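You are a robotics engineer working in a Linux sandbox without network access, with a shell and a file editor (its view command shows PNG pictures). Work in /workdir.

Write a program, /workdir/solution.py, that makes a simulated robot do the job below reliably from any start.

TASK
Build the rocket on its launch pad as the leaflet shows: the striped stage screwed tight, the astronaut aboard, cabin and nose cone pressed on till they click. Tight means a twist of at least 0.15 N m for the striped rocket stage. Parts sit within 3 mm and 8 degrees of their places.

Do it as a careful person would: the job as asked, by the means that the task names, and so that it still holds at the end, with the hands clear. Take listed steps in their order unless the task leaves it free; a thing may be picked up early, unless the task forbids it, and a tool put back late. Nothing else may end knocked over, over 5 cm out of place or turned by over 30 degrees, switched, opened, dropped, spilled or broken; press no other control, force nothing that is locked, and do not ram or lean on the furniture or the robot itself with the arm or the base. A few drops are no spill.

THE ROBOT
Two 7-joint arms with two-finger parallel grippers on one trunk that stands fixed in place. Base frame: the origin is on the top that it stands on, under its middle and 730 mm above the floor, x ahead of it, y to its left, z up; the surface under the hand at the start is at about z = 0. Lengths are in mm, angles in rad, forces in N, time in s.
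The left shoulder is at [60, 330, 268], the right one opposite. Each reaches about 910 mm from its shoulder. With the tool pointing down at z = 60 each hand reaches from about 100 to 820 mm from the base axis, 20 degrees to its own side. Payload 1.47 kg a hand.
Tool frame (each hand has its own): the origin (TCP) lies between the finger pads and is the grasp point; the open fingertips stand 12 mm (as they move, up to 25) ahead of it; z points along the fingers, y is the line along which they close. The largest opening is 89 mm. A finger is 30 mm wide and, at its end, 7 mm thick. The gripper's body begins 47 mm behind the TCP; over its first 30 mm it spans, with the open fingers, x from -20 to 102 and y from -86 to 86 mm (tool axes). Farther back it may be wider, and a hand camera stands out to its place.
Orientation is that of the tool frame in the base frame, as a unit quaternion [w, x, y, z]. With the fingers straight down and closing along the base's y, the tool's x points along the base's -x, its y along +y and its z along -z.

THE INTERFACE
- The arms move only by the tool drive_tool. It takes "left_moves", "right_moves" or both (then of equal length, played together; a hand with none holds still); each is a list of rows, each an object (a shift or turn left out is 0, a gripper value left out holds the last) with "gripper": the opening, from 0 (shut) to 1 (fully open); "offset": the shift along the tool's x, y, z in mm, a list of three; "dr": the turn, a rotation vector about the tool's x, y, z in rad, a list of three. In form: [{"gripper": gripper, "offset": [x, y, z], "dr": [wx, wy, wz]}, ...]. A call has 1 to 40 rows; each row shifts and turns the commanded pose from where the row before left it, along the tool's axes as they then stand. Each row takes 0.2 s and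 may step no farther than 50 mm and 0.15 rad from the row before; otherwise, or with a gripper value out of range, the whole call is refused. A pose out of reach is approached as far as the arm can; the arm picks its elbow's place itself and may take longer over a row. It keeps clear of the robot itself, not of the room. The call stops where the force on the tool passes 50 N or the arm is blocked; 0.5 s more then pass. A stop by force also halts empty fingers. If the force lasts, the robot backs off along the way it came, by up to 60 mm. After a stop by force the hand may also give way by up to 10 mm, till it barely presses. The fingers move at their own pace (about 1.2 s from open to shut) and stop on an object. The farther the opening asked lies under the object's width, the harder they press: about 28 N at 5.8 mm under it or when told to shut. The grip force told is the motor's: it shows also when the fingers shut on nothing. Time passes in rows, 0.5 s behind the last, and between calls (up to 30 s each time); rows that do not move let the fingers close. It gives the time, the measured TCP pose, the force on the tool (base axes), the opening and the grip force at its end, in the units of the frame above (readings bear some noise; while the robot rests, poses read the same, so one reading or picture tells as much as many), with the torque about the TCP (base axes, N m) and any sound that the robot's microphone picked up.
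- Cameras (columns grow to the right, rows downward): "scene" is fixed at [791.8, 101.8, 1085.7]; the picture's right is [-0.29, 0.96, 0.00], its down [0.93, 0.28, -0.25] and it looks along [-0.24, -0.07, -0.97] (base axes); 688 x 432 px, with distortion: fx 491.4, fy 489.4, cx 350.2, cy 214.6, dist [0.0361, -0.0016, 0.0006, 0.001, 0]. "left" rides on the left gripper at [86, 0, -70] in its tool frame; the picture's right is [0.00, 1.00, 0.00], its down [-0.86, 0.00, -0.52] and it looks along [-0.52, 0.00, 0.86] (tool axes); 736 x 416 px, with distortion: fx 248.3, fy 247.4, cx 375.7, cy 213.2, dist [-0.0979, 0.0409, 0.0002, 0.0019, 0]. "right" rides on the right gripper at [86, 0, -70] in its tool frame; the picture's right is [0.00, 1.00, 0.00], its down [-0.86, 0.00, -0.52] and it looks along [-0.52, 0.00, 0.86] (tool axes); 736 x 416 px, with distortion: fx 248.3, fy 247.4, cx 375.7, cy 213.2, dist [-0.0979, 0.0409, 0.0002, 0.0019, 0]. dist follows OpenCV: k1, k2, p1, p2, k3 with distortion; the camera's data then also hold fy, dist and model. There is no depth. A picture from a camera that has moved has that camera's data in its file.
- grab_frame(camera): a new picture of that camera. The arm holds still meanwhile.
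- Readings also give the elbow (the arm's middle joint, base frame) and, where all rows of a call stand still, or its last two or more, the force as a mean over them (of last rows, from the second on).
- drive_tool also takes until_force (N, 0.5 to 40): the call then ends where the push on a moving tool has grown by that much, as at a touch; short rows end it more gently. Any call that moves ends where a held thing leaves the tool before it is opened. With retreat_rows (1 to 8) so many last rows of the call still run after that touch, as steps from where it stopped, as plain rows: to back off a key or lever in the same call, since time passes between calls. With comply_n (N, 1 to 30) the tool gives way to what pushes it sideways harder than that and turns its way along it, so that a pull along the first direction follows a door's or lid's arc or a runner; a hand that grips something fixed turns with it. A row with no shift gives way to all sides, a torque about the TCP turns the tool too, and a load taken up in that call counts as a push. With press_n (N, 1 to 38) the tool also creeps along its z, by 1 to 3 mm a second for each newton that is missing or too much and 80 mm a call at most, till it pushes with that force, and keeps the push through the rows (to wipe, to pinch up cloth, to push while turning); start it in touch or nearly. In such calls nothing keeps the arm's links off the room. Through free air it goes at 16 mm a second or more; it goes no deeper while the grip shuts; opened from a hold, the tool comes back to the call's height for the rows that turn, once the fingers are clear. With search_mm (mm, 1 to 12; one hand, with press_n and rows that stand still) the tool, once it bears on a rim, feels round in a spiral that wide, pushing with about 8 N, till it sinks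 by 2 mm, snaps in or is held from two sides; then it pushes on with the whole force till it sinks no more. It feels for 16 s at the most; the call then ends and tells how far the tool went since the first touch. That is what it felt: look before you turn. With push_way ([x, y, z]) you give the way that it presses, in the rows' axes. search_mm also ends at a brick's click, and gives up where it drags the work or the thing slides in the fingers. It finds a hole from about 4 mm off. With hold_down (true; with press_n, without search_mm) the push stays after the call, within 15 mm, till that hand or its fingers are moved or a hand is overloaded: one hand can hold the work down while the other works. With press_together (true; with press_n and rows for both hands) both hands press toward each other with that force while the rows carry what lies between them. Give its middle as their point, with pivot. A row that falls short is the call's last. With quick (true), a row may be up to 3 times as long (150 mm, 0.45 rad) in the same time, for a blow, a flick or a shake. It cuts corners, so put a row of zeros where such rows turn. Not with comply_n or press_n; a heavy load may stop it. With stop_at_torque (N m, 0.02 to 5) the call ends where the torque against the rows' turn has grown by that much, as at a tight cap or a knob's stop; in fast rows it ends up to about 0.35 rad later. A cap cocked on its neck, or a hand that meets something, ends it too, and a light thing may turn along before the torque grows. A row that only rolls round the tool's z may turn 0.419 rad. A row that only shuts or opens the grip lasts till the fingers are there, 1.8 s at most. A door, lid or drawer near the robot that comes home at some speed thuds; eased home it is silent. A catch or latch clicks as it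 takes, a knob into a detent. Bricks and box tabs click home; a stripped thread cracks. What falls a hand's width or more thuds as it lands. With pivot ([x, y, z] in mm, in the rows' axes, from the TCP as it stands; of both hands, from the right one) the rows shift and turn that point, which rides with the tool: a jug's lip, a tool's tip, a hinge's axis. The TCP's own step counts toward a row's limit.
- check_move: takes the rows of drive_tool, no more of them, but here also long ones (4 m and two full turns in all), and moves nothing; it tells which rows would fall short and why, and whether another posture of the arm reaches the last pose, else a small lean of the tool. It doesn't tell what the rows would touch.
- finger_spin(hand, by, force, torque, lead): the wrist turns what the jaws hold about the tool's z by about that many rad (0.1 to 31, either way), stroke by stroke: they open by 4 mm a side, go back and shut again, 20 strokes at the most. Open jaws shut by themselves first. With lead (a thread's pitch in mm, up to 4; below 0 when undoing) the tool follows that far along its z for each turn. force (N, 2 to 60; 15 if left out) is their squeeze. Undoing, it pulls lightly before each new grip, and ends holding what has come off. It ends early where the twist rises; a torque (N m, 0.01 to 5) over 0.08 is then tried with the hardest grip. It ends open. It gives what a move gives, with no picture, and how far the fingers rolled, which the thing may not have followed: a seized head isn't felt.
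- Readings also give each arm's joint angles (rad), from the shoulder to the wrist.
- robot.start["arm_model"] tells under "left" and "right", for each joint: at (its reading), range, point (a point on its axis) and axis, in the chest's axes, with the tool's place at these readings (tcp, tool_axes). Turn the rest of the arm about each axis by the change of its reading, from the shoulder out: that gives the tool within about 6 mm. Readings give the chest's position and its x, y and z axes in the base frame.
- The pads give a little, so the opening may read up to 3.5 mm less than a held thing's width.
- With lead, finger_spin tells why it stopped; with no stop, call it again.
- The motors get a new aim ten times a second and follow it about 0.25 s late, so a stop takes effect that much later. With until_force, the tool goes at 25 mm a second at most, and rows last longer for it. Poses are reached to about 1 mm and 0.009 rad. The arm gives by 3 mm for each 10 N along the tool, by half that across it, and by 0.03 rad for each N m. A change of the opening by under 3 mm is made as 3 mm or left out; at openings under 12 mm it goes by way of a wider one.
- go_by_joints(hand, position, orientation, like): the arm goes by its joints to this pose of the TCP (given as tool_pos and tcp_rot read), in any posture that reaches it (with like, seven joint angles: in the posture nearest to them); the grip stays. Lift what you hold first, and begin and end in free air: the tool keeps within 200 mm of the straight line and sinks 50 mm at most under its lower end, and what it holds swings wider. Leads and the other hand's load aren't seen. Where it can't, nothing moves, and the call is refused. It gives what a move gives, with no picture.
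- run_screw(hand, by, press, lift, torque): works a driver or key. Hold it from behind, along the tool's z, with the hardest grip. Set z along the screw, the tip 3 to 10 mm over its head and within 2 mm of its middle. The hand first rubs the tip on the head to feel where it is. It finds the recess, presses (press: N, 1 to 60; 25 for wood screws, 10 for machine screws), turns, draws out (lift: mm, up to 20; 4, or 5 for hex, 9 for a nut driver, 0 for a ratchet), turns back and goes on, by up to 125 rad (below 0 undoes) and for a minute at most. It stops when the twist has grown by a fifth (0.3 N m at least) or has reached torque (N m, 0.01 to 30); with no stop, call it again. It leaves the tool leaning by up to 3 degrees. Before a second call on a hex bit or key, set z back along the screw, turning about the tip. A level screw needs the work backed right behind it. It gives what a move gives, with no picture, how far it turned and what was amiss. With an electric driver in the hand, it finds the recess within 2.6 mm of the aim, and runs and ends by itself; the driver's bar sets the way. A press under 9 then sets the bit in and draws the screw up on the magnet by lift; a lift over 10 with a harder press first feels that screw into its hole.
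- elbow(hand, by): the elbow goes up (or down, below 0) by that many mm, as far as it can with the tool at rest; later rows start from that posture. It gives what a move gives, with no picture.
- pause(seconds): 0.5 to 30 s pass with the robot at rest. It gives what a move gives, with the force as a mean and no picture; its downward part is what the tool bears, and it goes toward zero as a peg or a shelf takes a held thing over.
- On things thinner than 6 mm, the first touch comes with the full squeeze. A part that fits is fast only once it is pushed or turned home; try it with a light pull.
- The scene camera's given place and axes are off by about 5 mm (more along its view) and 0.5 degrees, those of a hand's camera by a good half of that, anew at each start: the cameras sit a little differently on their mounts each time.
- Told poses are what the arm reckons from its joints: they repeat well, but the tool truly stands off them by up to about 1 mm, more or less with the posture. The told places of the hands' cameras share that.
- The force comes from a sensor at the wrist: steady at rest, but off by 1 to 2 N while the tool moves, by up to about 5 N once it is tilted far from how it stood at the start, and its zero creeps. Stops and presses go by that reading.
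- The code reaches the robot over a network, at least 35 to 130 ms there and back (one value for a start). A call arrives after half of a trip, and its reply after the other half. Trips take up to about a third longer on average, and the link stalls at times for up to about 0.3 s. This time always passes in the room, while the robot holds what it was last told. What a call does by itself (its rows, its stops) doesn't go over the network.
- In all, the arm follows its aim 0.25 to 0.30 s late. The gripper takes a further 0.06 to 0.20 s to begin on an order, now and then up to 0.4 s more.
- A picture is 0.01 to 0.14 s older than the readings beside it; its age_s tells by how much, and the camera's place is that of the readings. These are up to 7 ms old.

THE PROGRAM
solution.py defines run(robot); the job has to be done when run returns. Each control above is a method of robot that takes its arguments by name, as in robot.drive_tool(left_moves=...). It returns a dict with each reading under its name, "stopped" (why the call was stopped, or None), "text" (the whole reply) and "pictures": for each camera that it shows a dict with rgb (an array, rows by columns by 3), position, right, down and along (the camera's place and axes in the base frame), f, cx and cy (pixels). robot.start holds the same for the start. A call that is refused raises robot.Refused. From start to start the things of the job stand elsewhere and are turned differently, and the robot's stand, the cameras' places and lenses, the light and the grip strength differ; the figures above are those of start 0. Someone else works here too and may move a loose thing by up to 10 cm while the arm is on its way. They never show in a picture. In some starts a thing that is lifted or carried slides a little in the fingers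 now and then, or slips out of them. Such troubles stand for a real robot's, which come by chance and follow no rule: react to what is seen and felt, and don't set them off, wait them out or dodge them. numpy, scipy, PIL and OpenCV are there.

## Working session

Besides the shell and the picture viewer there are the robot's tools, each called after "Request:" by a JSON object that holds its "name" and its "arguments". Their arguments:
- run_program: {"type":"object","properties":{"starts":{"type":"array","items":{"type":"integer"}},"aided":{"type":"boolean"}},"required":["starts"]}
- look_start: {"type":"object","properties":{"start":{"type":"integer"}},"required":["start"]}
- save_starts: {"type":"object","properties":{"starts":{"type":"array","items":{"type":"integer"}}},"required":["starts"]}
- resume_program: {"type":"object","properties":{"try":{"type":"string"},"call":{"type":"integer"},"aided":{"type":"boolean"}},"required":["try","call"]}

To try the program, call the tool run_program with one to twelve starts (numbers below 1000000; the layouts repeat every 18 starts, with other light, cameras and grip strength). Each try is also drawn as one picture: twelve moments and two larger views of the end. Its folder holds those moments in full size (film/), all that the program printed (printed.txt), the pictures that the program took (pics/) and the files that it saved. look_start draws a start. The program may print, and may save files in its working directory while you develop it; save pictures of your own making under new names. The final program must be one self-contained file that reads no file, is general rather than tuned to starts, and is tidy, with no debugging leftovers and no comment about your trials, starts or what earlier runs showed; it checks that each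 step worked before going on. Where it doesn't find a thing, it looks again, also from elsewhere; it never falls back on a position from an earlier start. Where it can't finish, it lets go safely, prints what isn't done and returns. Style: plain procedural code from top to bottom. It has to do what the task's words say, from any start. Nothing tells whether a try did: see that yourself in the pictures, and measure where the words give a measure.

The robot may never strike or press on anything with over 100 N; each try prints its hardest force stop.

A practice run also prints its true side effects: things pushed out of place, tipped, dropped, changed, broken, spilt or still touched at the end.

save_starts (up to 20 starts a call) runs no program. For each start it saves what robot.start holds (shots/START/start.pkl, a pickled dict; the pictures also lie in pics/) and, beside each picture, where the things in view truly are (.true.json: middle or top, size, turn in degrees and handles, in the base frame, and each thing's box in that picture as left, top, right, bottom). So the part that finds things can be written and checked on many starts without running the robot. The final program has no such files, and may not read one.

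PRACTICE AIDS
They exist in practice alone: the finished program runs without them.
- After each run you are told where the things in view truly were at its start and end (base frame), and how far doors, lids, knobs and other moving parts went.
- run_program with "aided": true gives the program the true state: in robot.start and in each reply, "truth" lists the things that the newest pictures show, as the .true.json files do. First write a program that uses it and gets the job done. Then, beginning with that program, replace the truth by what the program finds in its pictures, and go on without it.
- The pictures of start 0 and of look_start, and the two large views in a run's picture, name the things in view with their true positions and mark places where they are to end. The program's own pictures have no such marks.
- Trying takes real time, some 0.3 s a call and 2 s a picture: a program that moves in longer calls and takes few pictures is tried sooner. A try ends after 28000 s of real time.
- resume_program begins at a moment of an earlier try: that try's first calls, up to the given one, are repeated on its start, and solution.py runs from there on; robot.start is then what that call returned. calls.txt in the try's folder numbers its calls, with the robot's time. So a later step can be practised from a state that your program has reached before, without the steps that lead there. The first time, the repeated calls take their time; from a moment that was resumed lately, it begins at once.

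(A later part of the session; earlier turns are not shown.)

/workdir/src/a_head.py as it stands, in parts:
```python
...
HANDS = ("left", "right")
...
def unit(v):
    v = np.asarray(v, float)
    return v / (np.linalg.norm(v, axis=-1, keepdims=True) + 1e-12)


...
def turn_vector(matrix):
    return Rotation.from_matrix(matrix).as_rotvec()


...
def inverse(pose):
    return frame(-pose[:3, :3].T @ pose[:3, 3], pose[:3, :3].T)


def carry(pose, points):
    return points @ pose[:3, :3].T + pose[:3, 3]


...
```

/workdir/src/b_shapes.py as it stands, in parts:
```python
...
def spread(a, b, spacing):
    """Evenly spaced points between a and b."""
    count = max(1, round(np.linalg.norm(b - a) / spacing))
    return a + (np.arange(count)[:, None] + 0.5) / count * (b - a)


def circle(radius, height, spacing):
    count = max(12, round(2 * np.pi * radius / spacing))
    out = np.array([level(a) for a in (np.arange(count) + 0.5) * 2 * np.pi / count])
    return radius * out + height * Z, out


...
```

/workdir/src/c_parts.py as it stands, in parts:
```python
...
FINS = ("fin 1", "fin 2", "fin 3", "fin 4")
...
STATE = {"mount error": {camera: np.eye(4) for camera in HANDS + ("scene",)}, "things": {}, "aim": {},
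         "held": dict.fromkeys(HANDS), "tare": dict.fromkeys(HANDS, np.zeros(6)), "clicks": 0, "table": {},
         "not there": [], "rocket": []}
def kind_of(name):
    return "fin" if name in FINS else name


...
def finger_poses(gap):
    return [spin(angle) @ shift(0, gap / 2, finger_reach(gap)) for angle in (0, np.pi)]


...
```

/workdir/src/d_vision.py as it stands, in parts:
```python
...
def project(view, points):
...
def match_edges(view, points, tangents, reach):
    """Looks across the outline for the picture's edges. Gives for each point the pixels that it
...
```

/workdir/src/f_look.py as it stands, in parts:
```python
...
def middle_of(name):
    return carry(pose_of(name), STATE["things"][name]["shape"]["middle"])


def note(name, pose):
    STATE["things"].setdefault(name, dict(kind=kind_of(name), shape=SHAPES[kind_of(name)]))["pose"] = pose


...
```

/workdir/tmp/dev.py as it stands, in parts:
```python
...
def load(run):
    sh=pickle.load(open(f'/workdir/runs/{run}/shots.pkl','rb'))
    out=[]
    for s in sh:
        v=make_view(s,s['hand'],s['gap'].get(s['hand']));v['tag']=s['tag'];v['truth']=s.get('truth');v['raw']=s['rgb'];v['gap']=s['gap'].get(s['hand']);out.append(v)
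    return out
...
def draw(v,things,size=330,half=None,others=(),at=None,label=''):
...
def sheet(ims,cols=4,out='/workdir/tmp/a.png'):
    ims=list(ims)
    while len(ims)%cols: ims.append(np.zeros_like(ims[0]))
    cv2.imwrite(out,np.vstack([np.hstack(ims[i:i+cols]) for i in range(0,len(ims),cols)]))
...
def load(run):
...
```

```bash
cd /workdir && sed -n 100,215p runs/018_start19/log.txt | cut -c1-170; grep -c roll runs/018_start19/log.txt; grep -n 'stage from tool' runs/018_start19/log.txt runs/018_start21/log.txt
```

```text
   mounting cost left 3.0960247650127872
   last look, share 0.54 [0.12 1.14 0.54] deg [ 0.16  0.23 -1.19]
   gripped fin 2 4.0 25.8
   in hand, share 0.53 slid 5.3 [ 1.43  0.98 -3.76] deg [ 0.18 -2.06  0.08]
   in hand, share 0.59 slid 0.4 [-0.08  0.    0.2 ] deg [-0.15  0.2   0.02]
   pad moved [ 2.51 -1.01  0.26] deg [ 0.03 -0.07  0.91]
   guide tail [-0.08 -0.04  0.01] deg [ 0.   -0.01  0.03]
   left 42.3 [-0.1   0.01] [ 0.3   0.   -0.2   0.    0.03 -0.01]
   left 2.7 [0.4  1.01] [ 2.9  -2.1   0.1  -0.03  0.08 -0.07]
   left 2.4 [-0.4   0.81] [-1.3  -0.3  -0.1   0.    0.06 -0.01]
   seated share 0.25
   seat check [-0.94  0.68  2.14] deg [ 0.78  0.13 -0.49]
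== 5 put_on fin 3 time 359.2 call 284 real 542 shots 48
   search fin 3 2 130 0.40 at [430.8 181.   44.2] tilt 1 | truth off [-0.2  0.   1.2] tilt 2 dyaw -0.2
   seat check [  2.97 263.52  -5.68] deg [-0.27  1.29 81.34]
   mounting cost left 3.3313768270647435
   last look, share 0.21 [0.24 0.84 0.18] deg [ 0.51 -0.07 -1.17]
   gripped fin 3 4.3 25.7
   in hand, share 0.55 slid 3.3 [ 1.11  0.98 -2.5 ] deg [ 0.22 -0.35  0.08]
   in hand, share 0.57 slid 3.3 [ 1.08  1.02 -2.5 ] deg [ 0.19 -0.73  0.08]
   pad moved [-0.37  2.54 -0.07] deg [-0.01  0.06 -0.47]
   guide tail [ 0.03  0.06 -0.01] deg [-0.    0.01 -0.38]
   left 40.5 [ 0.19 -0.33] [-0.2   0.1   0.1   0.04 -0.04 -0.01]
   left 40.3 [ 1.39 -0.03] [-0.4   0.3   0.5  -0.01 -0.03  0.  ]
   left 40.2 [0.49 0.57] [-0.2   0.3   0.7   0.01  0.01 -0.02]
   left 40.3 [0.29 0.07] [-0.1   0.1   1.    0.01  0.02 -0.02]
   left 40.1 [-0.31 -0.53] [-0.3   0.1   1.   -0.01 -0.    0.  ]
   left 39.9 [ 0.09 -1.33] [-0.4   0.7   0.4  -0.09 -0.06 -0.01]
   left 0.3 [ 0.59 -1.03] [-0.8   0.2   1.    0.   -0.07 -0.01]
   seated share 0.46
   seat check [-0.2   0.39  0.53] deg [0.21 0.05 0.14]
== 6 put_on fin 4 time 412.9 call 330 real 608 shots 54
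   search fin 4 2 130 0.30 at [369.2 183.3  32.5] tilt 3 | truth off [-10.8  -4.7 -10.5] tilt 2 dyaw 35.9
   seat check [-279.39  -34.    -16.92] deg [   0.74    2.59 -150.13]
   mounting cost left inf
   mounting cost right inf
put_on fin 4: no grasp for the fin 4
   search fin 4 2 130 0.27 at [369.5 182.5  33.1] tilt 3 | truth off [-10.5  -5.5  -9.9] tilt 2 dyaw 34.3
   seat check [-278.56  -33.2   -15.74] deg [   1.05    4.77 -152.51]
   mounting cost left inf
   mounting cost right inf
put_on fin 4: no grasp for the fin 4
   search fin 4 2 130 0.54 at [380.6 188.4  43.3] tilt 2 | truth off [0.6 0.4 0.3] tilt 2 dyaw -0.0
   seat check [-281.13  -37.23   -5.81] deg [ -2.62  -0.28 173.25]
   mounting cost right 4.023319802607009
   last look, share 0.51 [-0.07  0.57 -0.13] deg [ 0.33  0.03 -0.53]
   gripped fin 4 4.0 25.9
   in hand, share 0.64 slid 1.8 [ 0.89  0.16 -1.54] deg [ 0.1  -0.72  0.02]
   in hand, share 0.67 slid 1.4 [ 0.66 -0.01 -1.13] deg [ 0.03 -0.64  0.  ]
   pad moved [-0.63 -1.82 -0.44] deg [0.   0.   0.24]
   guide tail [ 0.01  0.04 -0.03] deg [ 0.    0.   -0.24]
   left 40.4 [0.96 0.14] [-0.1   0.1   0.2   0.02 -0.01  0.  ]
   left 40.4 [ 1.76 -0.26] [-0.4   0.    0.2   0.01 -0.07  0.  ]
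   left 40.5 [0.76 0.24] [ 0.   -0.3   0.3   0.02  0.    0.  ]
   left 40.3 [0.46 0.34] [-0.2  -0.1   0.4   0.01 -0.01 -0.01]
   left 0.1 [ 0.16 -0.06] [ 0.1   0.    1.7   0.03 -0.02 -0.01]
   seated share 0.39
   seat check [-0.13 -0.15  0.7 ] deg [0.07 0.05 0.8 ]
== 7 put_on ring time 490.8 call 385 real 690 shots 64
   search cabin 2 130 none
   search ring 2 130 0.71 at [ 391.9 -396.8   17. ] tilt 0 | truth off [-0.1  0.2 -0. ] tilt 0 dyaw 0.0
   seat check [-125.36 -264.72  -68.13] deg [-0.06 -0.03  6.7 ]
   mounting cost right 3.816359525067288
   last look, share 0.64 [-0.11  0.05  0.1 ] deg [ 0.    0.   -0.73]
   gripped ring 51.6 27.7
   in hand, share 0.65 slid 1.6 [-0.75  0.24 -0.07] deg [ 0.16 -0.03  0.03]
   in hand, share 0.67 slid 0.2 [-0.17  0.07  0.13] deg [ 0.08 -0.11  0.01]
   pad moved [-0.4  -0.03 -0.28] deg [ 0.01 -0.01  0.08]
   guide pad [0.07 0.11 0.02] deg [-0.    0.   -0.01]
   left 0.4 [-0.39  0.31] [-0.1  -0.2   0.8   0.02  0.02  0.  ]
   seated share 0.65
   seat check [ 0.54  0.14 -0.18] deg [ 0.14  0.18 -0.02]
== 8 put_on stage time 524.5 call 409 real 731 shots 70
   search stage 2 130 0.60 at [ 652.2 -161.9   29.4] tilt 0 | truth off [0.2 0.1 0.4] tilt 0 dyaw 0.0
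   seat check [241.05 -52.34 -88.93] deg [-0.06 -0.04 -0.44]
   mounting cost right 0.003982931171881
   last look, share 0.34 [ 0.01 -0.01 -0.06] deg [-0.   -0.   -3.58]
   gripped stage 48.0 27.4
   in hand, share 0.05 slid 1.4 [-0.7   0.22  0.06] deg [0.06 0.09 0.03]
   in hand, share 0.14 slid 0.3 [-0.06  0.04  0.  ] deg [ 0.05  0.15 -0.01]
   pad moved [-0.07  0.37 -0.41] deg [-0.02 -0.01 -0.08]
   guide pad [0.08 0.05 0.01] deg [-0.  0.  0.]
   left 6.1 [-0.33 -0.13] [-1.3  -0.2   0.8  -0.01 -0.06 -0.01]
   seated share 0.17
   seat check [ 0.6   0.11 -1.48] deg [-0.02  0.05  0.01]
== 9 screw_tight stage time 554.8 call 434 real 767 shots 76
   stage from tool [-0.36  0.41 48.25] deg [ -30.97 -177.28   -0.06]
   roll -1.3 twist 0.03 [-0.9  -1.5  14.9  -0.18  0.13  0.03] [ 411.7 -104.1  138.3]
   roll -0.0 twist 0.03 [ 2.1   0.4  13.1   0.01  0.1   0.03] [ 411.6 -104.4  137.9]
   roll 1.3 twist 0.02 [ 1.3   1.6  12.1  -0.41  0.19  0.02] [ 411.7 -104.5  137.5]
   roll 2.59 twist 0.03 [-0.9  -1.9  14.8   0.03  0.1   0.03] [ 411.6 -104.4  137.2]
   stage from tool [-0.39  2.4  44.58] deg [ -31.53 -177.16   -0.11]
   roll -1.3 twist 0.02 [ 0.2  -0.4  12.6  -0.15  0.12  0.02] [ 411.5 -104.5  135.2]
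   roll 0.0 twist 0.02 [ 0.2  -0.2  12.7  -0.17  0.1   0.02] [ 411.4 -104.5  135. ]
   roll 1.3 twist -0.03 [ 0.7   0.2  13.2  -0.2   0.39 -0.03] [ 411.4 -104.2  134.7]
   roll 2.59 twist 0.01 [ 0.8   0.   10.5   0.08  0.06  0.01] [ 411.4 -104.3  134.4]
   stage from tool [-1.2   1.75 40.41] deg [ -31.67 -177.11   -0.15]
   roll -1.29 twist 0.01 [-0.1  -1.6  13.6  -0.25  0.32  0.01] [ 411.7 -104.9  132.7]
   roll 0.0 twist 0.03 [-3.6  -1.2  15.7  -0.22  0.07  0.03] [ 411.3 -104.8  132.1]
   roll 1.31 twist 0.03 [ 3.    2.5  11.1  -0.49  0.2   0.03] [ 411.2 -104.4  131.9]
   roll 2.59 twist 0.02 [ 2.6  -0.3  11.8  -0.2   0.12  0.02] [ 411.9 -103.9  131.6]
   stage from tool [-0.79  1.25 36.6 ] deg [ -31.24 -177.16   -0.16]
   roll -1.31 twist 0.01 [-0.8  -0.2  13.3  -0.15  0.09  0.01] [ 411.4 -105.3  129.2]
   roll 0.0 twist 0.02 [-2.9  -1.   13.9  -0.11  0.07  0.02] [ 410.7 -104.8  128.9]
   roll 1.3 twist -0.01 [ 0.1   2.   12.9  -0.2   0.19 -0.01] [ 410.9 -103.7  128.3]
   roll 2.59 twist -0.03 [ 2.4   1.5  11.4   0.14  0.16 -0.03] [ 411.9 -103.6  128.3]
   stage from tool [-0.9   1.25 31.85] deg [ -31.44 -177.06   -0.14]
   roll -1.3 twist 0.03 [ 0.7   0.2  13.4  -0.27  0.4   0.03] [ 411.6 -104.9  126.4]
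   roll 0.01 twist 0.01 [-2.9  -0.8  14.8  -0.14  0.09  0.01] [ 411.1 -104.7  126.1]
   roll 1.31 twist 0.01 [ 0.1   1.9  12.7  -0.21  0.08  0.01] [ 411.5 -104.1  125.8]
   roll 1.79 twist -0.09 [-0.5  -0.6   1.2   0.09  0.09 -0.09] [ 411.6 -104.   125.7]
   roll 1.8 twist -0.11 [-0.9   0.1   1.1   0.07  0.03 -0.11] [ 411.3 -104.1  125.6]
   roll 1.82 twist -0.13 [ 0.4  -0.7   0.6   0.13  0.06 -0.13] [ 411.2 -104.4  125.5]
   roll 1.83 twist -0.17 [ 0.7  -0.3   0.2  -0.02 -0.03 -0.17] [ 410.8 -104.2  125.4]
   roll 1.83 twist -0.09 [ 0.4  -1.2   0.9  -0.11  0.09 -0.09] [ 410.9 -104.5  125.4]
   roll 1.83 twist 0.1 [-1.   -0.3   0.9   0.13 -0.02  0.1 ] [ 410.6 -104.6  125.4]
476
runs/018_start19/log.txt:186:   stage from tool [-0.36  0.41 48.25] deg [ -30.97 -177.28   -0.06]
runs/018_start19/log.txt:191:   stage from tool [-0.39  2.4  44.58] deg [ -31.53 -177.16   -0.11]
runs/018_start19/log.txt:196:   stage from tool [-1.2   1.75 40.41] deg [ -31.67 -177.11   -0.15]
runs/018_start19/log.txt:201:   stage from tool [-0.79  1.25 36.6 ] deg [ -31.24 -177.16   -0.16]
runs/018_start19/log.txt:206:   stage from tool [-0.9   1.25 31.85] deg [ -31.44 -177.06   -0.14]
runs/018_start21/log.txt:141:   stage from tool [-1.09  0.29 49.38] deg [ -42.84 -174.8    -0.05]
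runs/018_start21/log.txt:146:   stage from tool [-0.52  0.73 45.45] deg [ -45.07 -174.22   -0.1 ]
runs/018_start21/log.txt:151:   stage from tool [-1.35  1.54 39.91] deg [ -44.55 -174.34   -0.13]
runs/018_start21/log.txt:156:   stage from tool [-2.11  1.02 35.05] deg [ -44.82 -174.26   -0.15]
runs/018_start21/log.txt:161:   stage from tool [-1.88  0.28 29.36] deg [ -44.99 -174.14   -0.15]
```

```bash
cd /workdir && sed -n 215,235p runs/018_start19/log.txt | cut -c1-170; sed -n 160,190p runs/018_start21/log.txt | cut -c1-170; echo; sed -n 15,139p runs/018_start21/log.txt | grep -v 'seat check \[ *-\?[0-9]\{2,3\}\.\|guide\|mounting' | cut -c1-150
```

```text
   roll 1.83 twist 0.1 [-1.   -0.3   0.9   0.13 -0.02  0.1 ] [ 410.6 -104.6  125.4]
   roll 1.83 twist -0.04 [-1.8  -1.4   2.2   0.05 -0.01 -0.04] [ 410.4 -104.7  125.3]
   roll 1.83 twist 0.09 [-1.7  -1.    1.5   0.14  0.02  0.09] [ 410.3 -105.1  125.1]
   roll 1.83 twist -0.04 [-1.2  -1.6   1.2   0.1  -0.01 -0.04] [ 410.  -105.2  125.1]
   roll 1.83 twist -0.13 [-0.8  -2.1   1.5   0.09  0.09 -0.13] [ 410.  -105.6  125. ]
   roll 1.83 twist -0.11 [-0.4  -1.2   0.7   0.01 -0.08 -0.11] [ 409.8 -105.5  125.1]
   roll 1.83 twist -0.13 [ 0.3  -1.9   0.3   0.08 -0.11 -0.13] [ 409.6 -106.   124.9]
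   roll 1.83 twist -0.05 [-1.   -2.1   1.   -0.15  0.2  -0.05] [ 408.9 -106.4  124.4]
   roll 1.84 twist -0.02 [-2.   -1.4   0.8   0.07 -0.03 -0.02] [ 408.5 -106.4  124.2]
   roll 1.84 twist 0.05 [-1.1  -1.8   1.4   0.14  0.2   0.05] [ 408.2 -107.   123.9]
   roll 1.84 twist 0.01 [-1.3  -1.4   0.8   0.09  0.    0.01] [ 407.8 -107.2  123.7]
   roll 1.84 twist -0.06 [ 0.8  -0.6   0.2   0.    0.02 -0.06] [ 408.  -107.5  123.5]
   roll 1.84 twist -0.12 [-2.   -1.6   1.    0.07 -0.08 -0.12] [ 407.7 -107.8  123.4]
   roll 1.84 twist 0.05 [-0.2   0.1   0.2   0.1  -0.11  0.05] [ 407.4 -108.2  123.1]
   roll 1.84 twist 0.1 [-1.3 -0.6  0.6  0.1  0.1  0.1] [ 407.1 -108.4  123. ]
   roll 1.84 twist -0.04 [-1.3  -2.5   1.3  -0.05 -0.05 -0.04] [ 407.1 -108.9  122.9]
   roll 1.84 twist 0.03 [-1.1  -1.4   0.    0.25 -0.02  0.03] [ 406.3 -109.3  122.7]
   roll 1.83 twist 0.06 [-1.8  -2.7   1.5   0.11  0.06  0.06] [ 406.2 -110.3  122.5]
   roll 1.83 twist -0.12 [-2.7  -1.5   2.    0.06 -0.01 -0.12] [ 405.9 -110.6  122.3]
   roll 1.82 twist -0.04 [-0.6  -2.7   0.8   0.15 -0.04 -0.04] [ 405.6 -111.8  122.3]
   roll 1.82 twist -0.05 [-1.6  -2.3   1.2   0.1  -0.06 -0.05] [ 405.3 -112.   122.2]
   roll 2.53 twist 0.03 [ 1.6   1.7  11.9  -0.02 -0.15  0.03] [472.3 -64.5 128.4]
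   stage from tool [-1.88  0.28 29.36] deg [ -44.99 -174.14   -0.15]
   roll -1.29 twist 0.04 [-1.3  -2.8  14.7  -0.33  0.22  0.04] [472.6 -65.9 126.1]
   roll -0.02 twist 0.04 [-3.3  -0.3  14.4  -0.19  0.01  0.04] [471.2 -65.6 125.9]
   roll 1.27 twist 0.04 [ 2.7   3.   13.9  -0.49  0.33  0.04] [471.3 -64.6 125.3]
   roll 1.76 twist -0.07 [-0.5  -0.6   1.9  -0.07  0.19 -0.07] [471.7 -63.8 125.3]
   roll 1.76 twist 0.08 [-0.2  -0.4   1.   -0.04  0.13  0.08] [471.7 -64.1 125.3]
   roll 1.77 twist 0.05 [ 0.   -0.5   1.   -0.06  0.12  0.05] [471.7 -64.2 125.3]
   roll 1.78 twist -0.17 [-0.4   0.    0.9  -0.06  0.07 -0.17] [471.3 -64.3 125.3]
   roll 1.78 twist -0.11 [-0.4   0.8   0.2   0.03 -0.05 -0.11] [471.2 -64.4 125.1]
   roll 1.79 twist 0.05 [ 0.9   0.8   0.   -0.24  0.01  0.05] [471.3 -64.8 125.1]
   roll 1.79 twist -0.04 [ 0.5   0.    0.9  -0.24  0.16 -0.04] [471.1 -64.8 125.1]
   roll 1.79 twist 0.06 [-0.4   0.2   1.   -0.35  0.04  0.06] [471.1 -64.9 125. ]
   roll 1.81 twist -0.01 [-0.8  -1.4   0.2   0.03  0.11 -0.01] [470.6 -65.  125. ]
   roll 1.8 twist -0.05 [-0.9  -1.9   1.9  -0.12 -0.02 -0.05] [471.  -65.7 124.9]
   roll 1.8 twist -0.06 [-0.2  -1.3   0.2  -0.01  0.01 -0.06] [470.8 -65.8 124.7]
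   roll 1.81 twist -0.05 [-0.4  -1.2   0.2   0.    0.12 -0.05] [470.5 -65.7 124.4]
   roll 1.8 twist 0.01 [ 1.8   0.5  -0.3  -0.06  0.19  0.01] [470.5 -66.3 124. ]
   roll 1.81 twist -0.01 [-0.3   0.    0.6  -0.1  -0.17 -0.01] [470.2 -66.2 123.8]
   roll 1.81 twist -0.03 [ 1.4   0.4  -0.4  -0.17  0.13 -0.03] [470.  -66.3 123.5]
   roll 1.8 twist 0.0 [ 1.4  -0.4  -0.1   0.05  0.2   0.  ] [470.3 -66.9 123.3]
   roll 1.8 twist 0.03 [ 0.2  -1.1   0.1  -0.11  0.13  0.03] [470.4 -67.1 123.1]
   roll 1.8 twist -0.01 [-0.8  -1.1   1.   -0.16  0.07 -0.01] [470.3 -67.3 123.1]
   roll 1.81 twist -0.02 [ 2.6   0.9  -0.1  -0.05  0.17 -0.02] [470.6 -67.8 122.7]
   roll 1.81 twist 0.0 [ 0.7  -0.3  -0.5   0.12  0.12  0.  ] [470.6 -68.3 122.6]
   roll 1.8 twist 0.07 [ 0.   -0.3   1.4  -0.18  0.45  0.07] [470.7 -68.3 122.4]
   roll 1.8 twist -0.05 [-0.8  -1.7   1.1  -0.06  0.15 -0.05] [470.7 -68.8 122.3]
   roll 1.8 twist 0.02 [-1.3  -0.6   0.8  -0.16  0.1   0.02] [470.3 -69.3 122.1]
   roll 1.8 twist 0.01 [-1.5  -0.4   0.7  -0.14  0.07  0.01] [469.8 -69.6 122.1]
   roll 1.79 twist -0.03 [ 1.4  -0.3  -0.3  -0.25  0.11 -0.03] [470.2 -69.7 121.9]
   roll 1.79 twist -0.01 [ 1.4  -1.9   0.5  -0.06  0.13 -0.01] [470.4 -70.1 121.7]

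== 1 put_on nozzle time 80.5 call 47 real 97 shots 19
   search nozzle 2 130 0.72 at [ 341.8 -378.3   21.1] tilt 26 | truth off [-0.2  0.7  1.1] tilt 25 dyaw 0.0
   turning cost right 8.831343618474094
   last look, share 0.63 [-0.18 -0.24 -0.14] deg [-0.08  0.09  2.52]
   gripped nozzle 40.0 26.8
   in hand, share 0.58 slid 3.8 [-2.42 -0.6   0.98] deg [-0.14  2.77  1.06]
   search nozzle 2 130 0.74 at [ 413.3 -332.4   25.6] tilt 0 | truth off [0.3 0.6 1.6] tilt 0 dyaw -0.0
   last look, share 0.68 [-0.08  0.04  0.08] deg [-0.   -0.   -5.58]
   gripped nozzle 41.6 28.0
   in hand, share 0.70 slid 2.9 [-1.17  0.31 -0.4 ] deg [0.15 0.18 0.03]
   in hand, share 0.71 slid 1.5 [-0.45  0.32 -0.37] deg [ 0.18  0.01 -0.02]
   pad moved [-0.    0.08  0.05] deg [ 0.   -0.    0.35]
   left 24.0 [-0.03 -0.51] [ 0.3  -0.1   0.    0.02  0.05  0.01]
   seated share 0.53
   seat check [ 0.12  0.17 -0.43] deg [ 0.01 -0.16 -0.96]
== 2 put_on tail time 150.8 call 92 real 183 shots 29
   search stage 2 130 0.46 at [ 477.1 -271.5   42.2] tilt 0 | truth off [ 0.1 -0.5  1.2] tilt 0 dyaw -0.0
   search tail 2 130 0.41 at [ 542.7 -370.5   35.6] tilt 0 | truth off [-0.3  0.5  1.6] tilt 0 dyaw -0.5
   last look, share 0.45 [-0.09 -0.06  0.06] deg [ 0.   -0.    0.29]
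   gripped tail 48.0 26.8
   in hand, share 0.43 slid 2.4 [-0.98  0.32 -0.11] deg [0.16 0.21 0.41]
   in hand, share 0.08 slid 0.2 [-0.07  0.02  0.01] deg [-0.03  0.12 -0.1 ]
   pad moved [ 0.46  0.35 -0.09] deg [-0.   0.  -1.3]
   left 49.3 [-0.12 -0.86] [-0.5  -1.3   0.7  -0.08  0.09 -0.02]
   left 0.7 [-1.82 -1.16] [ 1.2   0.6   0.8  -0.02 -0.02  0.01]
   seated share 0.34
   seat check [0.07 0.34 0.43] deg [ 0.09 -0.13 -1.08]
== 3 put_on fin 1 time 193.5 call 122 real 240 shots 35
   search fin 1 2 130 0.52 at [574.7 178.9  43.3] tilt 1 | truth off [-0.3 -0.1  0.3] tilt 2 dyaw -0.5
   last look, share 0.51 [-0.05 -0.1   0.13] deg [-0.    0.02  0.14]
   gripped fin 1 4.0 25.3
   in hand, share 0.62 slid 1.4 [ 1.76  0.17 -2.22] deg [ 0.07 -0.45  0.04]
   in hand, share 0.64 slid 1.7 [ 1.63 -0.01 -2.22] deg [-0.04 -0.63  0.02]
   pad moved [-0.74  0.64  0.33] deg [-0.07 -0.06 -1.34]
   left 39.2 [ 0.82 -0.09] [-0.4   0.1   0.3  -0.01 -0.03  0.  ]
   left 38.9 [1.92 0.71] [-0.1   0.1   0.3  -0.02 -0.03  0.01]
   left 39.1 [1.02 1.11] [-0.4   0.3   0.2  -0.03 -0.05  0.01]
   left 39.0 [0.12 0.91] [-0.3   0.2   0.7  -0.02 -0.04  0.  ]
   left -1.0 [-0.08 -0.19] [ 0.    0.    0.4  -0.03 -0.02  0.  ]
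   seated share 0.36
   seat check [-0.04  0.21  0.92] deg [0.33 0.09 0.25]
== 4 put_on fin 2 time 244.7 call 162 real 308 shots 41
   search fin 2 2 130 0.52 at [524.3 182.7  43.2] tilt 1 | truth off [-0.7 -0.3  0.2] tilt 2 dyaw 0.4
   last look, share 0.46 [ 0.04 -0.02 -0.07] deg [-0.03 -0.07  0.15]
   gripped fin 2 4.0 25.5
   in hand, share 0.63 slid 2.8 [ 1.56  0.18 -2.73] deg [ 0.06 -0.35  0.04]
   in hand, share 0.63 slid 3.0 [ 1.61 -0.03 -2.89] deg [-0.05 -0.58  0.02]
   pad moved [ 0.44 -0.11  0.4 ] deg [-0.03  0.06 -0.02]
   left -1.5 [0.1  0.02] [-0.1  -0.3   0.1   0.04 -0.02  0.  ]
   seated share 0.26
   seat check [0.19 0.11 0.05] deg [-0.1   0.09 -1.19]
== 5 put_on fin 3 time 279.5 call 187 real 348 shots 47
   search fin 3 2 130 0.52 at [474.2 186.9  43.5] tilt 2 | truth off [ 0.2 -0.1  0.5] tilt 2 dyaw 0.4
   last look, share 0.52 [ 0.14 -0.05 -0.2 ] deg [-0.18 -0.17 -0.02]
   gripped fin 3 4.0 25.5
   in hand, share 0.64 slid 1.7 [ 2.04  0.18 -1.88] deg [ 0.11 -0.46  0.03]
   in hand, share 0.66 slid 1.3 [ 1.49  0.   -1.76] deg [-0.04 -0.68  0.02]
   pad moved [-0.29 -0.51  0.1 ] deg [ 0.04 -0.03 -0.22]
   left 39.5 [0.15 0.45] [-0.2  -0.7   0.2   0.05  0.05  0.  ]
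   left 20.8 [-2.15  0.65] [ 0.9  -1.6   0.1   0.04  0.05 -0.03]
   left -0.2 [-3.05  1.15] [ 2.3  -3.6   1.6   0.05  0.03 -0.12]
   seated share 0.0
put_on fin 3: the fin 3 is not seen in its place
   search fin 3 2 130 0.53 at [443.2 -84.1  50.7] tilt 0 | truth off [0.2 0.9 1.7] tilt 1 dyaw -0.1
   seat check [-1.4  -1.22  1.19] deg [0.26 0.83 0.78]
== 6 put_on fin 4 time 337.8 call 228 real 436 shots 55
   search fin 4 2 130 0.51 at [424.1 190.9  43.7] tilt 1 | truth off [ 0.1 -0.1  0.7] tilt 2 dyaw 0.3
   last look, share 0.51 [-0.09 -0.27  0.12] deg [-0.13  0.11  0.24]
   gripped fin 4 4.0 25.5
   in hand, share 0.62 slid 1.2 [ 1.47  0.18 -1.66] deg [ 0.06 -0.39  0.04]
   in hand, share 0.65 slid 0.8 [ 0.99 -0.04 -1.24] deg [-0.01 -0.24  0.02]
   pad moved [-0.36  0.93  0.31] deg [ 0.03  0.04 -1.24]
   left 16.7 [ 0.31 -0.54] [ 0.7  -1.1  -0.3  -0.09 -0.02  0.01]
   left 0.0 [-1.39 -0.64] [ 2.1  -1.8   2.2  -0.04  0.01 -0.01]
   seated share 0.39
   seat check [ 0.76  0.12 -1.29] deg [ 0.51  0.01 -0.16]
== 7 put_on ring time 379.1 call 258 real 492 shots 61
   search cabin 2 130 0.17 at [620.6 -80.1  26.7] tilt 4 | truth off [  59.6 -181.1    0.7] tilt 18 dyaw 0.0
   search ring 2 130 0.65 at [620.3 -79.6   7.1] tilt 3 | truth off [0.3 0.4 2.1] tilt 0 dyaw -0.0
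   last look, share 0.65 [ 0.36 -0.14 -0.36] deg [-2.18 -2.09 10.24]
   gripped ring 52.0 27.3
   in hand, share 0.69 slid 2.7 [-1.79  0.27  0.57] deg [-0.02 -0.01 -0.04]
   in hand, share 0.61 slid 1.0 [-0.88  0.23  0.58] deg [ 0.12 -0.25 -0.02]
   pad moved [ 0.33 -0.25 -0.34] deg [ 0.01 -0.03  0.26]
   left 1.2 [-0.11 -0.25] [-0.7  -0.3   0.2  -0.01 -0.09 -0.01]
   seated share 0.66
   seat check [-0.2   0.2  -0.26] deg [-0.1  -0.12 -0.11]
== 8 put_on stage time 425.1 call 285 real 542 shots 67
   search stage 2 130 0.56 at [ 476.9 -270.9   42.1] tilt 0 | truth off [-0.1  0.1  1.1] tilt 0 dyaw -0.0
   last look, share 0.53 [-0.06 -0.17  0.01] deg [-0.   -0.   -0.24]
   gripped stage 47.6 27.5
   in hand, share 0.19 slid 3.5 [-1.25  0.22 -0.35] deg [-0.09  0.26  0.06]
   in hand, share 0.05 slid 1.8 [-0.54  0.18 -0.19] deg [0.02 0.4  0.02]
   pad moved [0.08 0.41 0.22] deg [-0.03 -0.01 -0.36]
   left 13.5 [-0.06 -0.38] [-0.5   0.1   0.7  -0.15  0.05 -0.01]
   left 5.7 [-1.26 -1.18] [ 1.7   1.3   0.7  -0.07 -0.06  0.02]
   seated share 0.38
   seat check [ 0.33 -0.22  4.86] deg [ 0.09 -0.22 -0.35]
```

```bash
cd /workdir && ls runs | tr '\n' ' '; grep -h "  T \|torque grew\|str" runs/012*/printed.txt runs/013*/printed.txt | cut -c1-220 | tail -42; grep -n "stop_at" runs/018_start19/calls.txt | head -30 | cut -c1-150 | tail -14; sed -n 500,503p runs/018_start19/calls.txt | cut -c1-250
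```

```text
002_start1 003_start0 004_start0 005_start0 006_start0 007_start0 008_start0 009_start0 010_start0 011_start0 012_start0 013_start0 014_start0 015_start0 015_start14 016_start18 016_start19 016_start20 016_start21 016_start22 016_start23 016_start24 016_start25 016_start26 017_start27 017_start28 017_start29 017_start30 017_start31 017_start32 017_start33 017_start34 017_start35 018_start19 018_start21     [('launch p', [457.0, 16.0, 53.0], 116.0), ('striped ', [457.0, 16.0, 124.0], -176.0)] T [0.16, 0.0, -0.01] aim [456.89  16.82 142.2 ]
    [('launch p', [457.0, 16.0, 52.0], 116.0), ('striped ', [457.0, 16.0, 123.0], 36.0)] T [0.29, -0.15, 0.03] aim [455.03  12.57 133.51]
    [('launch p', [457.0, 16.0, 52.0], 116.0), ('striped ', [457.0, 16.0, 122.0], 107.0)] T [0.11, -0.37, 0.03] aim [454.49  14.7  130.93]
    [('launch p', [454.0, 15.0, 53.0], 111.0), ('striped ', [455.0, 16.0, 121.0], 178.0)] T [0.03, -0.13, 0.03] aim [453.18  13.5  127.17]
    [('launch p', [453.0, 15.0, 52.0], 111.0), ('striped ', [453.0, 15.0, 120.0], -111.0)] T [0.04, -0.34, 0.03] aim [452.    14.25 125.18]
    [('launch p', [453.0, 15.0, 52.0], 111.0), ('striped ', [453.0, 15.0, 119.0], -38.0)] T [0.12, -0.35, 0.02] aim [451.22  13.68 122.55]
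   . 449.9 drive_tool right {'stop_at_torque': 0.08} [453.1, 14.8, 131.7] F [0.2, 1.1, 0.4] gap 47.6 stopped in row 26 (right hand): the torque grew by the amount asked; the commanded pose is now the measured one
    [('launch p', [452.0, 14.0, 52.0], 109.0), ('striped ', [452.0, 14.0, 118.0], -178.0)] T [0.17, 0.03, -0.1] aim [453.1  14.8 131.7]
      T [ 0.    0.   14.5  -0.22  0.06  0.1 ] yaw 45.28286710798139
      T [-0.1  -0.1  14.4  -0.21  0.06  0.12] yaw 44.30351187755079
      T [-0.1  -0.1  14.3  -0.22  0.07  0.1 ] yaw 42.92098845227082
      T [-0.1  -0.3  14.2  -0.19  0.06  0.11] yaw 42.08959038380894
      T [-0.1  -0.6  14.4  -0.18  0.07  0.15] yaw 40.85533408371508
      T [ 0.1  -0.6  14.2  -0.22  0.08  0.17] yaw 39.98370172407946
      T [-0.6  -1.2  14.1  -0.07 -0.12  0.17] yaw 38.53471601933363
      T [-0.2  -1.1  13.9  -0.14 -0.19  0.1 ] yaw 37.44828032215101
      T [-0.7  -1.1  14.2  -0.14 -0.18  0.23] yaw 36.46990919848612
      T [-0.6  -1.3  14.4  -0.09 -0.14  0.25] yaw 35.164694513025694
      T [-0.6  -1.3  14.5  -0.06 -0.08  0.24] yaw 34.44003737044396
      T [-0.8  -1.2  14.3  -0.05 -0.11  0.27] yaw 33.243258180183574
      T [-0.5  -0.9  14.2  -0.08 -0.09  0.23] yaw 32.15679292897808
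      T [-0.6  -0.8  14.2  -0.15 -0.18  0.26] yaw 30.850366778909223
      T [-1.1  -0.9  14.3  -0.16 -0.27  0.41] yaw 29.794782142195917
    [('launch p', [452.0, 14.0, 52.0], 109.0), ('striped ', [452.0, 14.0, 118.0], 165.0)] T [-0.02, -0.23, 0.41] aim [449.83  12.74 121.51]
    [('launch p', [452.0, 14.0, 52.0], 109.0), ('striped ', [452.0, 14.0, 118.0], 165.0)] T [0.16, 0.0, 0.01] aim [449.83  12.74 121.51]
===== astronaut
   seen astronaut [449.28 169.25   0.24] rot deg [ -0.45   0.56 -28.99]
   gripped astronaut 16.0 [-0.4, 0.3, 0.3] 27.7
   seated astronaut [ 1.09  3.15 -3.29] rot deg [10.92 -2.75 -2.72]
== checkpoint astronaut time 554.9 call 70
500 664.2 s drive_tool
501 665.0 s drive_tool
502 665.8 s drive_tool
503 669.2 s drive_tool
```

```bash
cd /workdir && cat >> tmp/dev.py <<'EOF'

def restore(v):
    """STATE as it was when the picture was taken"""
    s=v['s'];STATE['things'].clear()
    for n,p in s['things'].items(): note(n,p.copy())
    for n,p in s.get('inhand',{}).items():
        if n in STATE['things']: STATE['things'][n]['in hand']=p.copy()
    STATE['rocket']=list(s.get('rocket',[]));STATE['held']=dict(s['held']);STATE['mount error']=dict(s['cal']);STATE['table']=dict(s.get('table',{}))
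WORDS=dict(pad='launch pad', nozzle='nozzle', tail='tail', ring='locking', fin='rocket fin', astronaut='astro', stage='stage', cabin='cabin', nose='nose', leaflet='leaflet')
def tru(v,name,m=None):
    T=[t for t in v['truth'] or [] if WORDS.get(kind_of(name),name) in t['name']]
    if m is None: m=middle_of(name)
    return min(T,key=lambda t:np.linalg.norm(m-t['centre'])) if T else None
EOF
cat > tmp/t18.py <<'EOF'
exec(open('/workdir/tmp/dev.py').read())
sh=load(sys.argv[1]);ims=[]
for i,v in enumerate(sh):
    if v['tag'].startswith('look_in_hand'):
        restore(v);n=v['s']['held'][v['camera']];t=STATE['things'][n];t['pose']=v['tool']@t['in hand'];T=tru(v,n)
        d=inverse(v['tool'])@v['s']['aim'][v['camera']]
        print(i,n,v['camera'],'truth-expected (tool axes)',v['tool'][:3,:3].T@(T['centre']-middle_of(n)),'tilt',T['tilt'],round(np.degrees(np.arccos(t['pose'][2,2])),1),'told-cam',d[:3,3],turn_vector(d[:3,:3])*1000)
        if n in FINS and len(ims)<8: ims.append(draw(v,[(t['shape'],t['pose'])],half=95,label=f'{i} {n}'))
sheet(ims)
EOF
python3 tmp/t18.py 018_start19;
```

```text
22 nozzle right truth-expected (tool axes) [-0.24  0.16  0.33] tilt 0 nan told-cam [-0.48  0.12 -0.34] [1.54 0.08 0.72]
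23 nozzle right truth-expected (tool axes) [-0.2   0.52  0.44] tilt 0 nan told-cam [-0.27  0.41 -0.33] [ 0.71 -0.31  0.31]
28 tail right truth-expected (tool axes) [-0.75  0.45 -0.11] tilt 0 nan told-cam [-0.55  0.51 -0.3 ] [ 1.12  0.29 -0.64]
29 tail right truth-expected (tool axes) [-0.14  0.47 -0.05] tilt 0 nan told-cam [-0.08  0.25 -0.32] [0.03 0.38 0.37]
34 fin 1 left truth-expected (tool axes) [0.75 0.33 0.23] tilt 2 1.0 told-cam [-0.02 -0.06 -0.16] [0.73 0.46 1.55]
35 fin 1 left truth-expected (tool axes) [-0.07 -0.25  3.04] tilt 1 nan told-cam [ 0.01 -0.52 -0.22] [-0.9  -1.17  1.  ]
40 fin 2 left truth-expected (tool axes) [ 0.88 -0.05 -1.09] tilt 2 1.0 told-cam [ 0.19 -0.29  0.12] [ 1.51 -1.57  1.01]
41 fin 2 left truth-expected (tool axes) [-0.65  0.26  1.75] tilt 6 nan told-cam [ 0.54  0.96 -0.6 ] [-0.8  -0.75  0.19]
45 fin 2 left truth-expected (tool axes) [-0.71  0.21  0.66] tilt 32 31.9 told-cam [-0.49  0.32  0.24] [-0.11  1.78  1.17]
46 fin 2 left truth-expected (tool axes) [-1.85  0.16  3.76] tilt 1 nan told-cam [ 0.24  0.57 -0.12] [1.4  1.47 0.5 ]
51 fin 3 left truth-expected (tool axes) [ 1.17 -0.34  0.93] tilt 2 1.3 told-cam [-0.03 -0.15 -0.06] [-0.52 -1.36  1.51]
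52 fin 3 left truth-expected (tool axes) [ 0.94 -0.92  1.24] tilt 1 nan told-cam [-0.53 -0.78 -0.6 ] [-0.28 -1.62  1.09]
61 fin 4 right truth-expected (tool axes) [0.22 0.4  0.28] tilt 2 1.8 told-cam [ 0.09  0.28 -0.59] [ 0.11 -0.48  0.46]
62 fin 4 right truth-expected (tool axes) [-0.26 -0.36  0.51] tilt 0 nan told-cam [-0.34  0.18 -0.45] [-0.27  0.88  0.85]
67 ring right truth-expected (tool axes) [-0.14  0.19  0.33] tilt 0 nan told-cam [-0.13  0.38 -0.22] [ 1.82 -0.52  0.7 ]
68 ring right truth-expected (tool axes) [-0.48  0.23  0.17] tilt 0 nan told-cam [-0.55  0.11 -0.02] [2.02 1.39 1.2 ]
73 stage right truth-expected (tool axes) [-0.3   0.21  0.49] tilt 0 nan told-cam [-0.52  0.28 -0.49] [ 0.01 -0.2   0.42]
74 stage right truth-expected (tool axes) [-0.4   0.07  0.57] tilt 0 nan told-cam [-0.5   0.26 -0.34] [ 1.05  0.27 -0.33]/workdir/tmp/t18.py:7: RuntimeWarning: invalid value encountered in arccos
  print(i,n,v['camera'],'truth-expected (tool axes)',v['tool'][:3,:3].T@(T['centre']-middle_of(n)),'tilt',T['tilt'],round(np.degrees(np.arccos(t['pose'][2,2])),1),'told-cam',d[:3,3],turn_vector(d[:3,:3])*1000)
```

View /workdir/tmp/a.png

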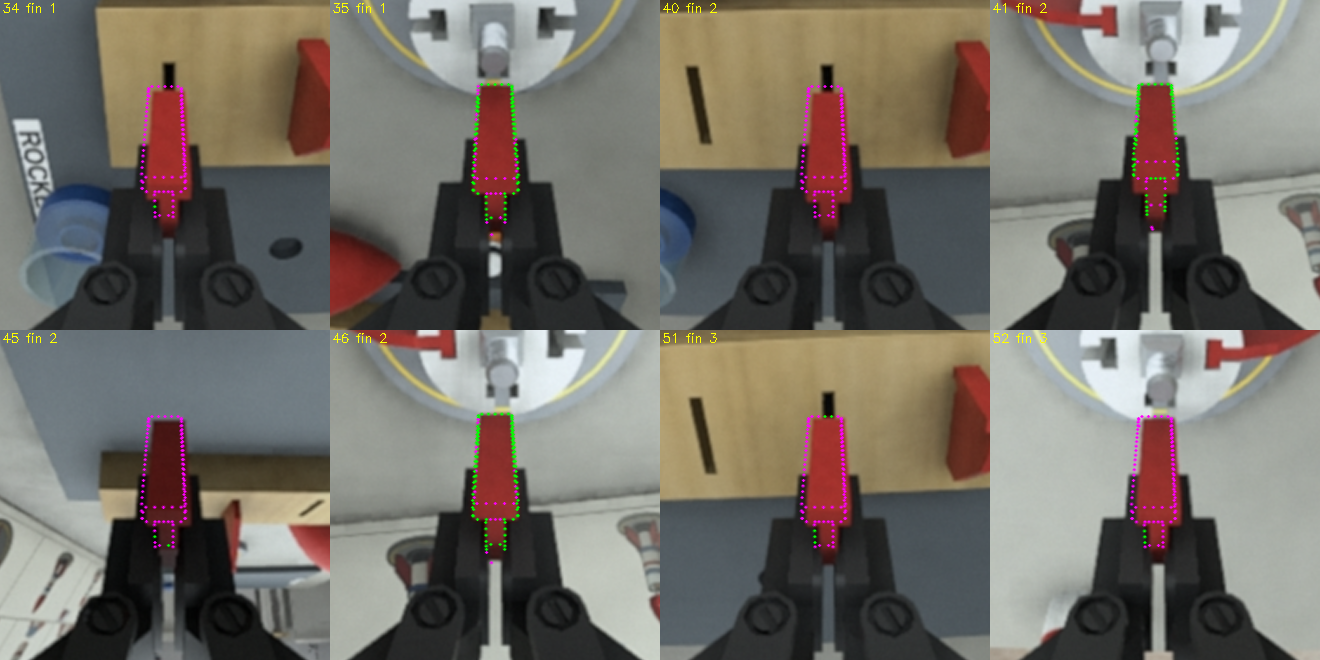

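```bash
cd /workdir
cat > tmp/t19.py <<'EOF'
exec(open('/workdir/tmp/dev.py').read())
ims=[]
for run,i in (('018_start21',9),('018_start21',15),('018_start19',9)):
    sh=load(run);v=sh[i];print(v['tag'],v['camera'],v['gap'],[u['camera'][0] for u in sh[9:19]])
    for P in finger_poses(v['gap']):
        T=v['tool']@P;c=project(v,carry(T,np.array([0,5,-18.])));half=70;size=430;k=size/2/half
        M=np.array([[k,0,size/2-k*c[0]],[0,k,size/2-k*c[1]]])
        im=cv2.warpAffine(np.ascontiguousarray(v['raw'][...,::-1]),M,(size,size),flags=cv2.INTER_CUBIC)
        im=(255*(im/255.)**.55).astype(np.uint8)
        for x in (-15,15):
            for y,z in [(0, 0), (0, -42), (22, -42), (13, -38), (13, -11), (7, -10), (7, 0)]:
                p=project(v,carry(T,np.array([x,y,z],float)))@M[:,:2].T+M[:,2];cv2.circle(im,(int(p[0]*16),int(p[1]*16)),30,(0,255,0),-1,cv2.LINE_AA,4)
        ims.append(im)
sheet([ims[k] for k in (0,2,4,1,3,5)],3)
EOF
python3 tmp/t19.py
```

```text
study_pad: left 88.8 ['l', 'l', 'l', 'l', 'l', 'r', 'r', 'r', 'r', 'r']
study_pad: right 88.8 ['l', 'l', 'l', 'l', 'l', 'r', 'r', 'r', 'r', 'r']
study_pad: left 88.8 ['l', 'l', 'l', 'l', 'l', 'r', 'r', 'r', 'r', 'r']
```

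View /workdir/tmp/a.png

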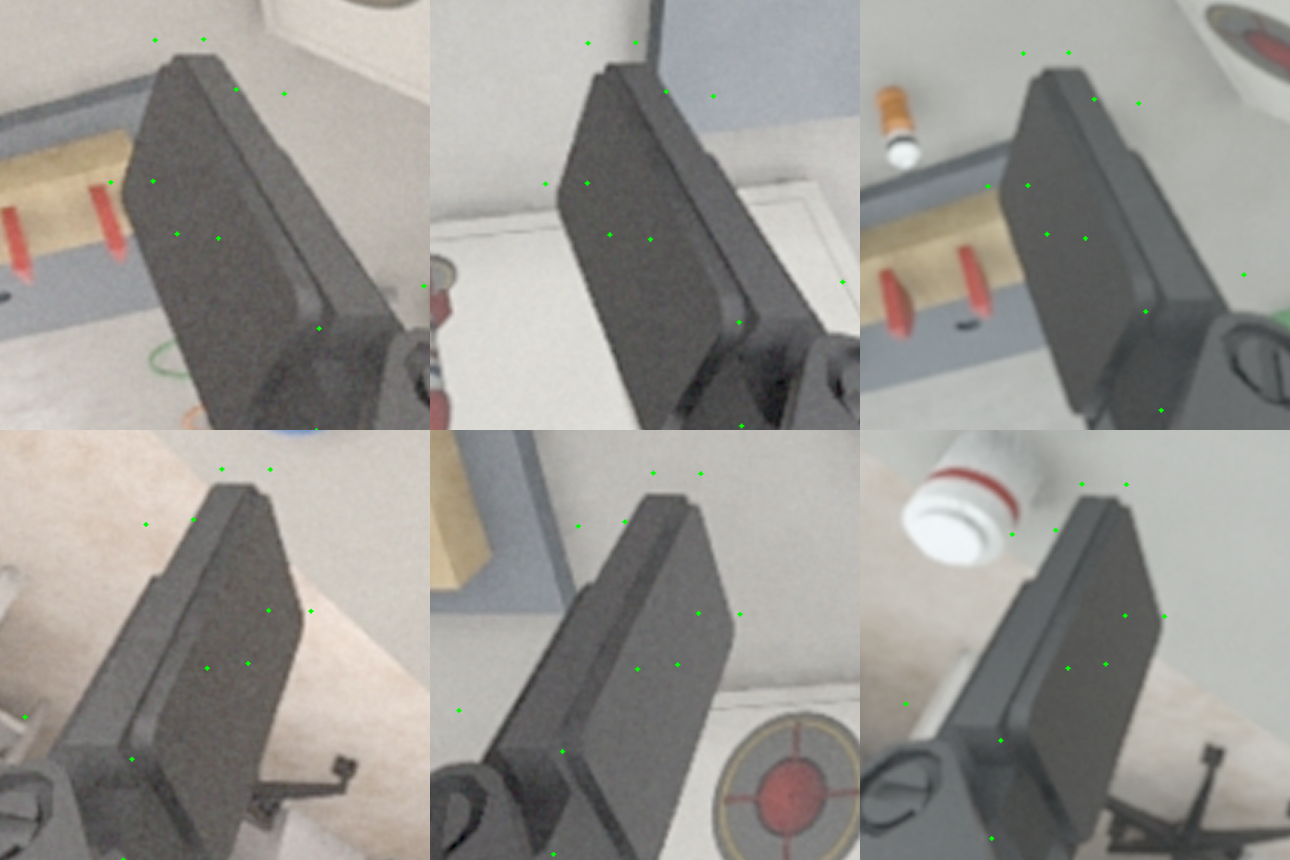

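```bash
cd /workdir && cat > tmp/t20.py <<'EOF'
exec(open('/workdir/tmp/dev.py').read())
par=dict(a=-15.,b=11.,d=12.,e=51.,f=53.)
def segs(a,b,d,e,f,c=14.):
    return [((a,44.4,-22),(a,44.4,6),0),((-10,44.4,b),(10,44.4,b),2),((c,47.2,d),(c,50,d),2),((c,e,-3),(c,e,9),1),((c,f,-26),(c,f,-11),1)]
data=[]
for run in ('018_start21','018_start19'):
    sh=load(run);cal=dict(STATE['mount error'])
    for h in HANDS: data.append((run,h,cal,[v for v in sh[:19] if v['camera']==h]))
for it in range(4):
    R=[]
    for run,h,cal,vs in data:
        STATE['mount error']=cal;row=[]
        for (p,q,ax) in segs(**par):
            for side in (1,-1):
                m=np.array([1,side,1.]);P=spread(np.array(p)*m,np.array(q)*m,1.5);out=[]
                for v in vs:
                    g,d,c=match_edges(v,carry(v['tool'],P),np.tile(v['tool'][:3,:3]@unit((np.array(q)-p)*m),(len(P),1)),[7,4,3,3][it])
                    out+=list((d/(g@v['tool'][:3,ax]*m[ax]))[c>.5])
                row.append(np.median(out))
        R.append(row)
    R=np.array(R);u=R.mean(0).reshape(-1,2).mean(1)
    for k,n in enumerate(par): par[n]+=u[k]
print(R,par)
ims=[]
for run,h,cal,vs in data[:3]:
    STATE['mount error']=cal;v=vs[5]
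    for side in (1,-1):
        c=project(v,carry(v['tool'],np.array([0,side*49,-6.])));half=60;size=400;k=size/2/half
        M=np.array([[k,0,size/2-k*c[0]],[0,k,size/2-k*c[1]]])
        im=cv2.warpAffine(np.ascontiguousarray(v['raw'][...,::-1]),M,(size,size),flags=cv2.INTER_CUBIC);im=(255*(im/255.)**.55).astype(np.uint8)
        for p,q,_ in segs(**par):
            m=np.array([1,side,1.])
            for p in project(v,carry(v['tool'],spread(np.array(p)*m,np.array(q)*m,1.5)))@M[:,:2].T+M[:,2]: cv2.circle(im,(int(p[0]*16),int(p[1]*16)),20,(0,255,0),-1,cv2.LINE_AA,4)
        ims.append(im)
sheet([ims[k] for k in (0,2,4,1,3,5)],3)
EOF
python3 tmp/t20.py
```

```text
[[ 0.55 -0.15 -0.35  0.31  0.25  0.36  0.52 -0.05  0.02  0.07]
 [ 0.36 -1.24 -1.2  -0.13 -1.02 -1.07  0.13 -0.62 -0.19 -0.53]
 [ 1.85 -1.62 -1.45  1.81 -0.08  0.52  0.64 -0.95  0.89 -0.69]
 [ 0.42 -0.17  0.18  0.82  0.36  0.68  0.35 -0.03  0.23  0.21]] {'a': np.float64(-14.94281113915677), 'b': np.float64(9.702745660537209), 'd': np.float64(10.197363956623777), 'e': np.float64(52.33374889667424), 'f': np.float64(53.38661032959026)}
```

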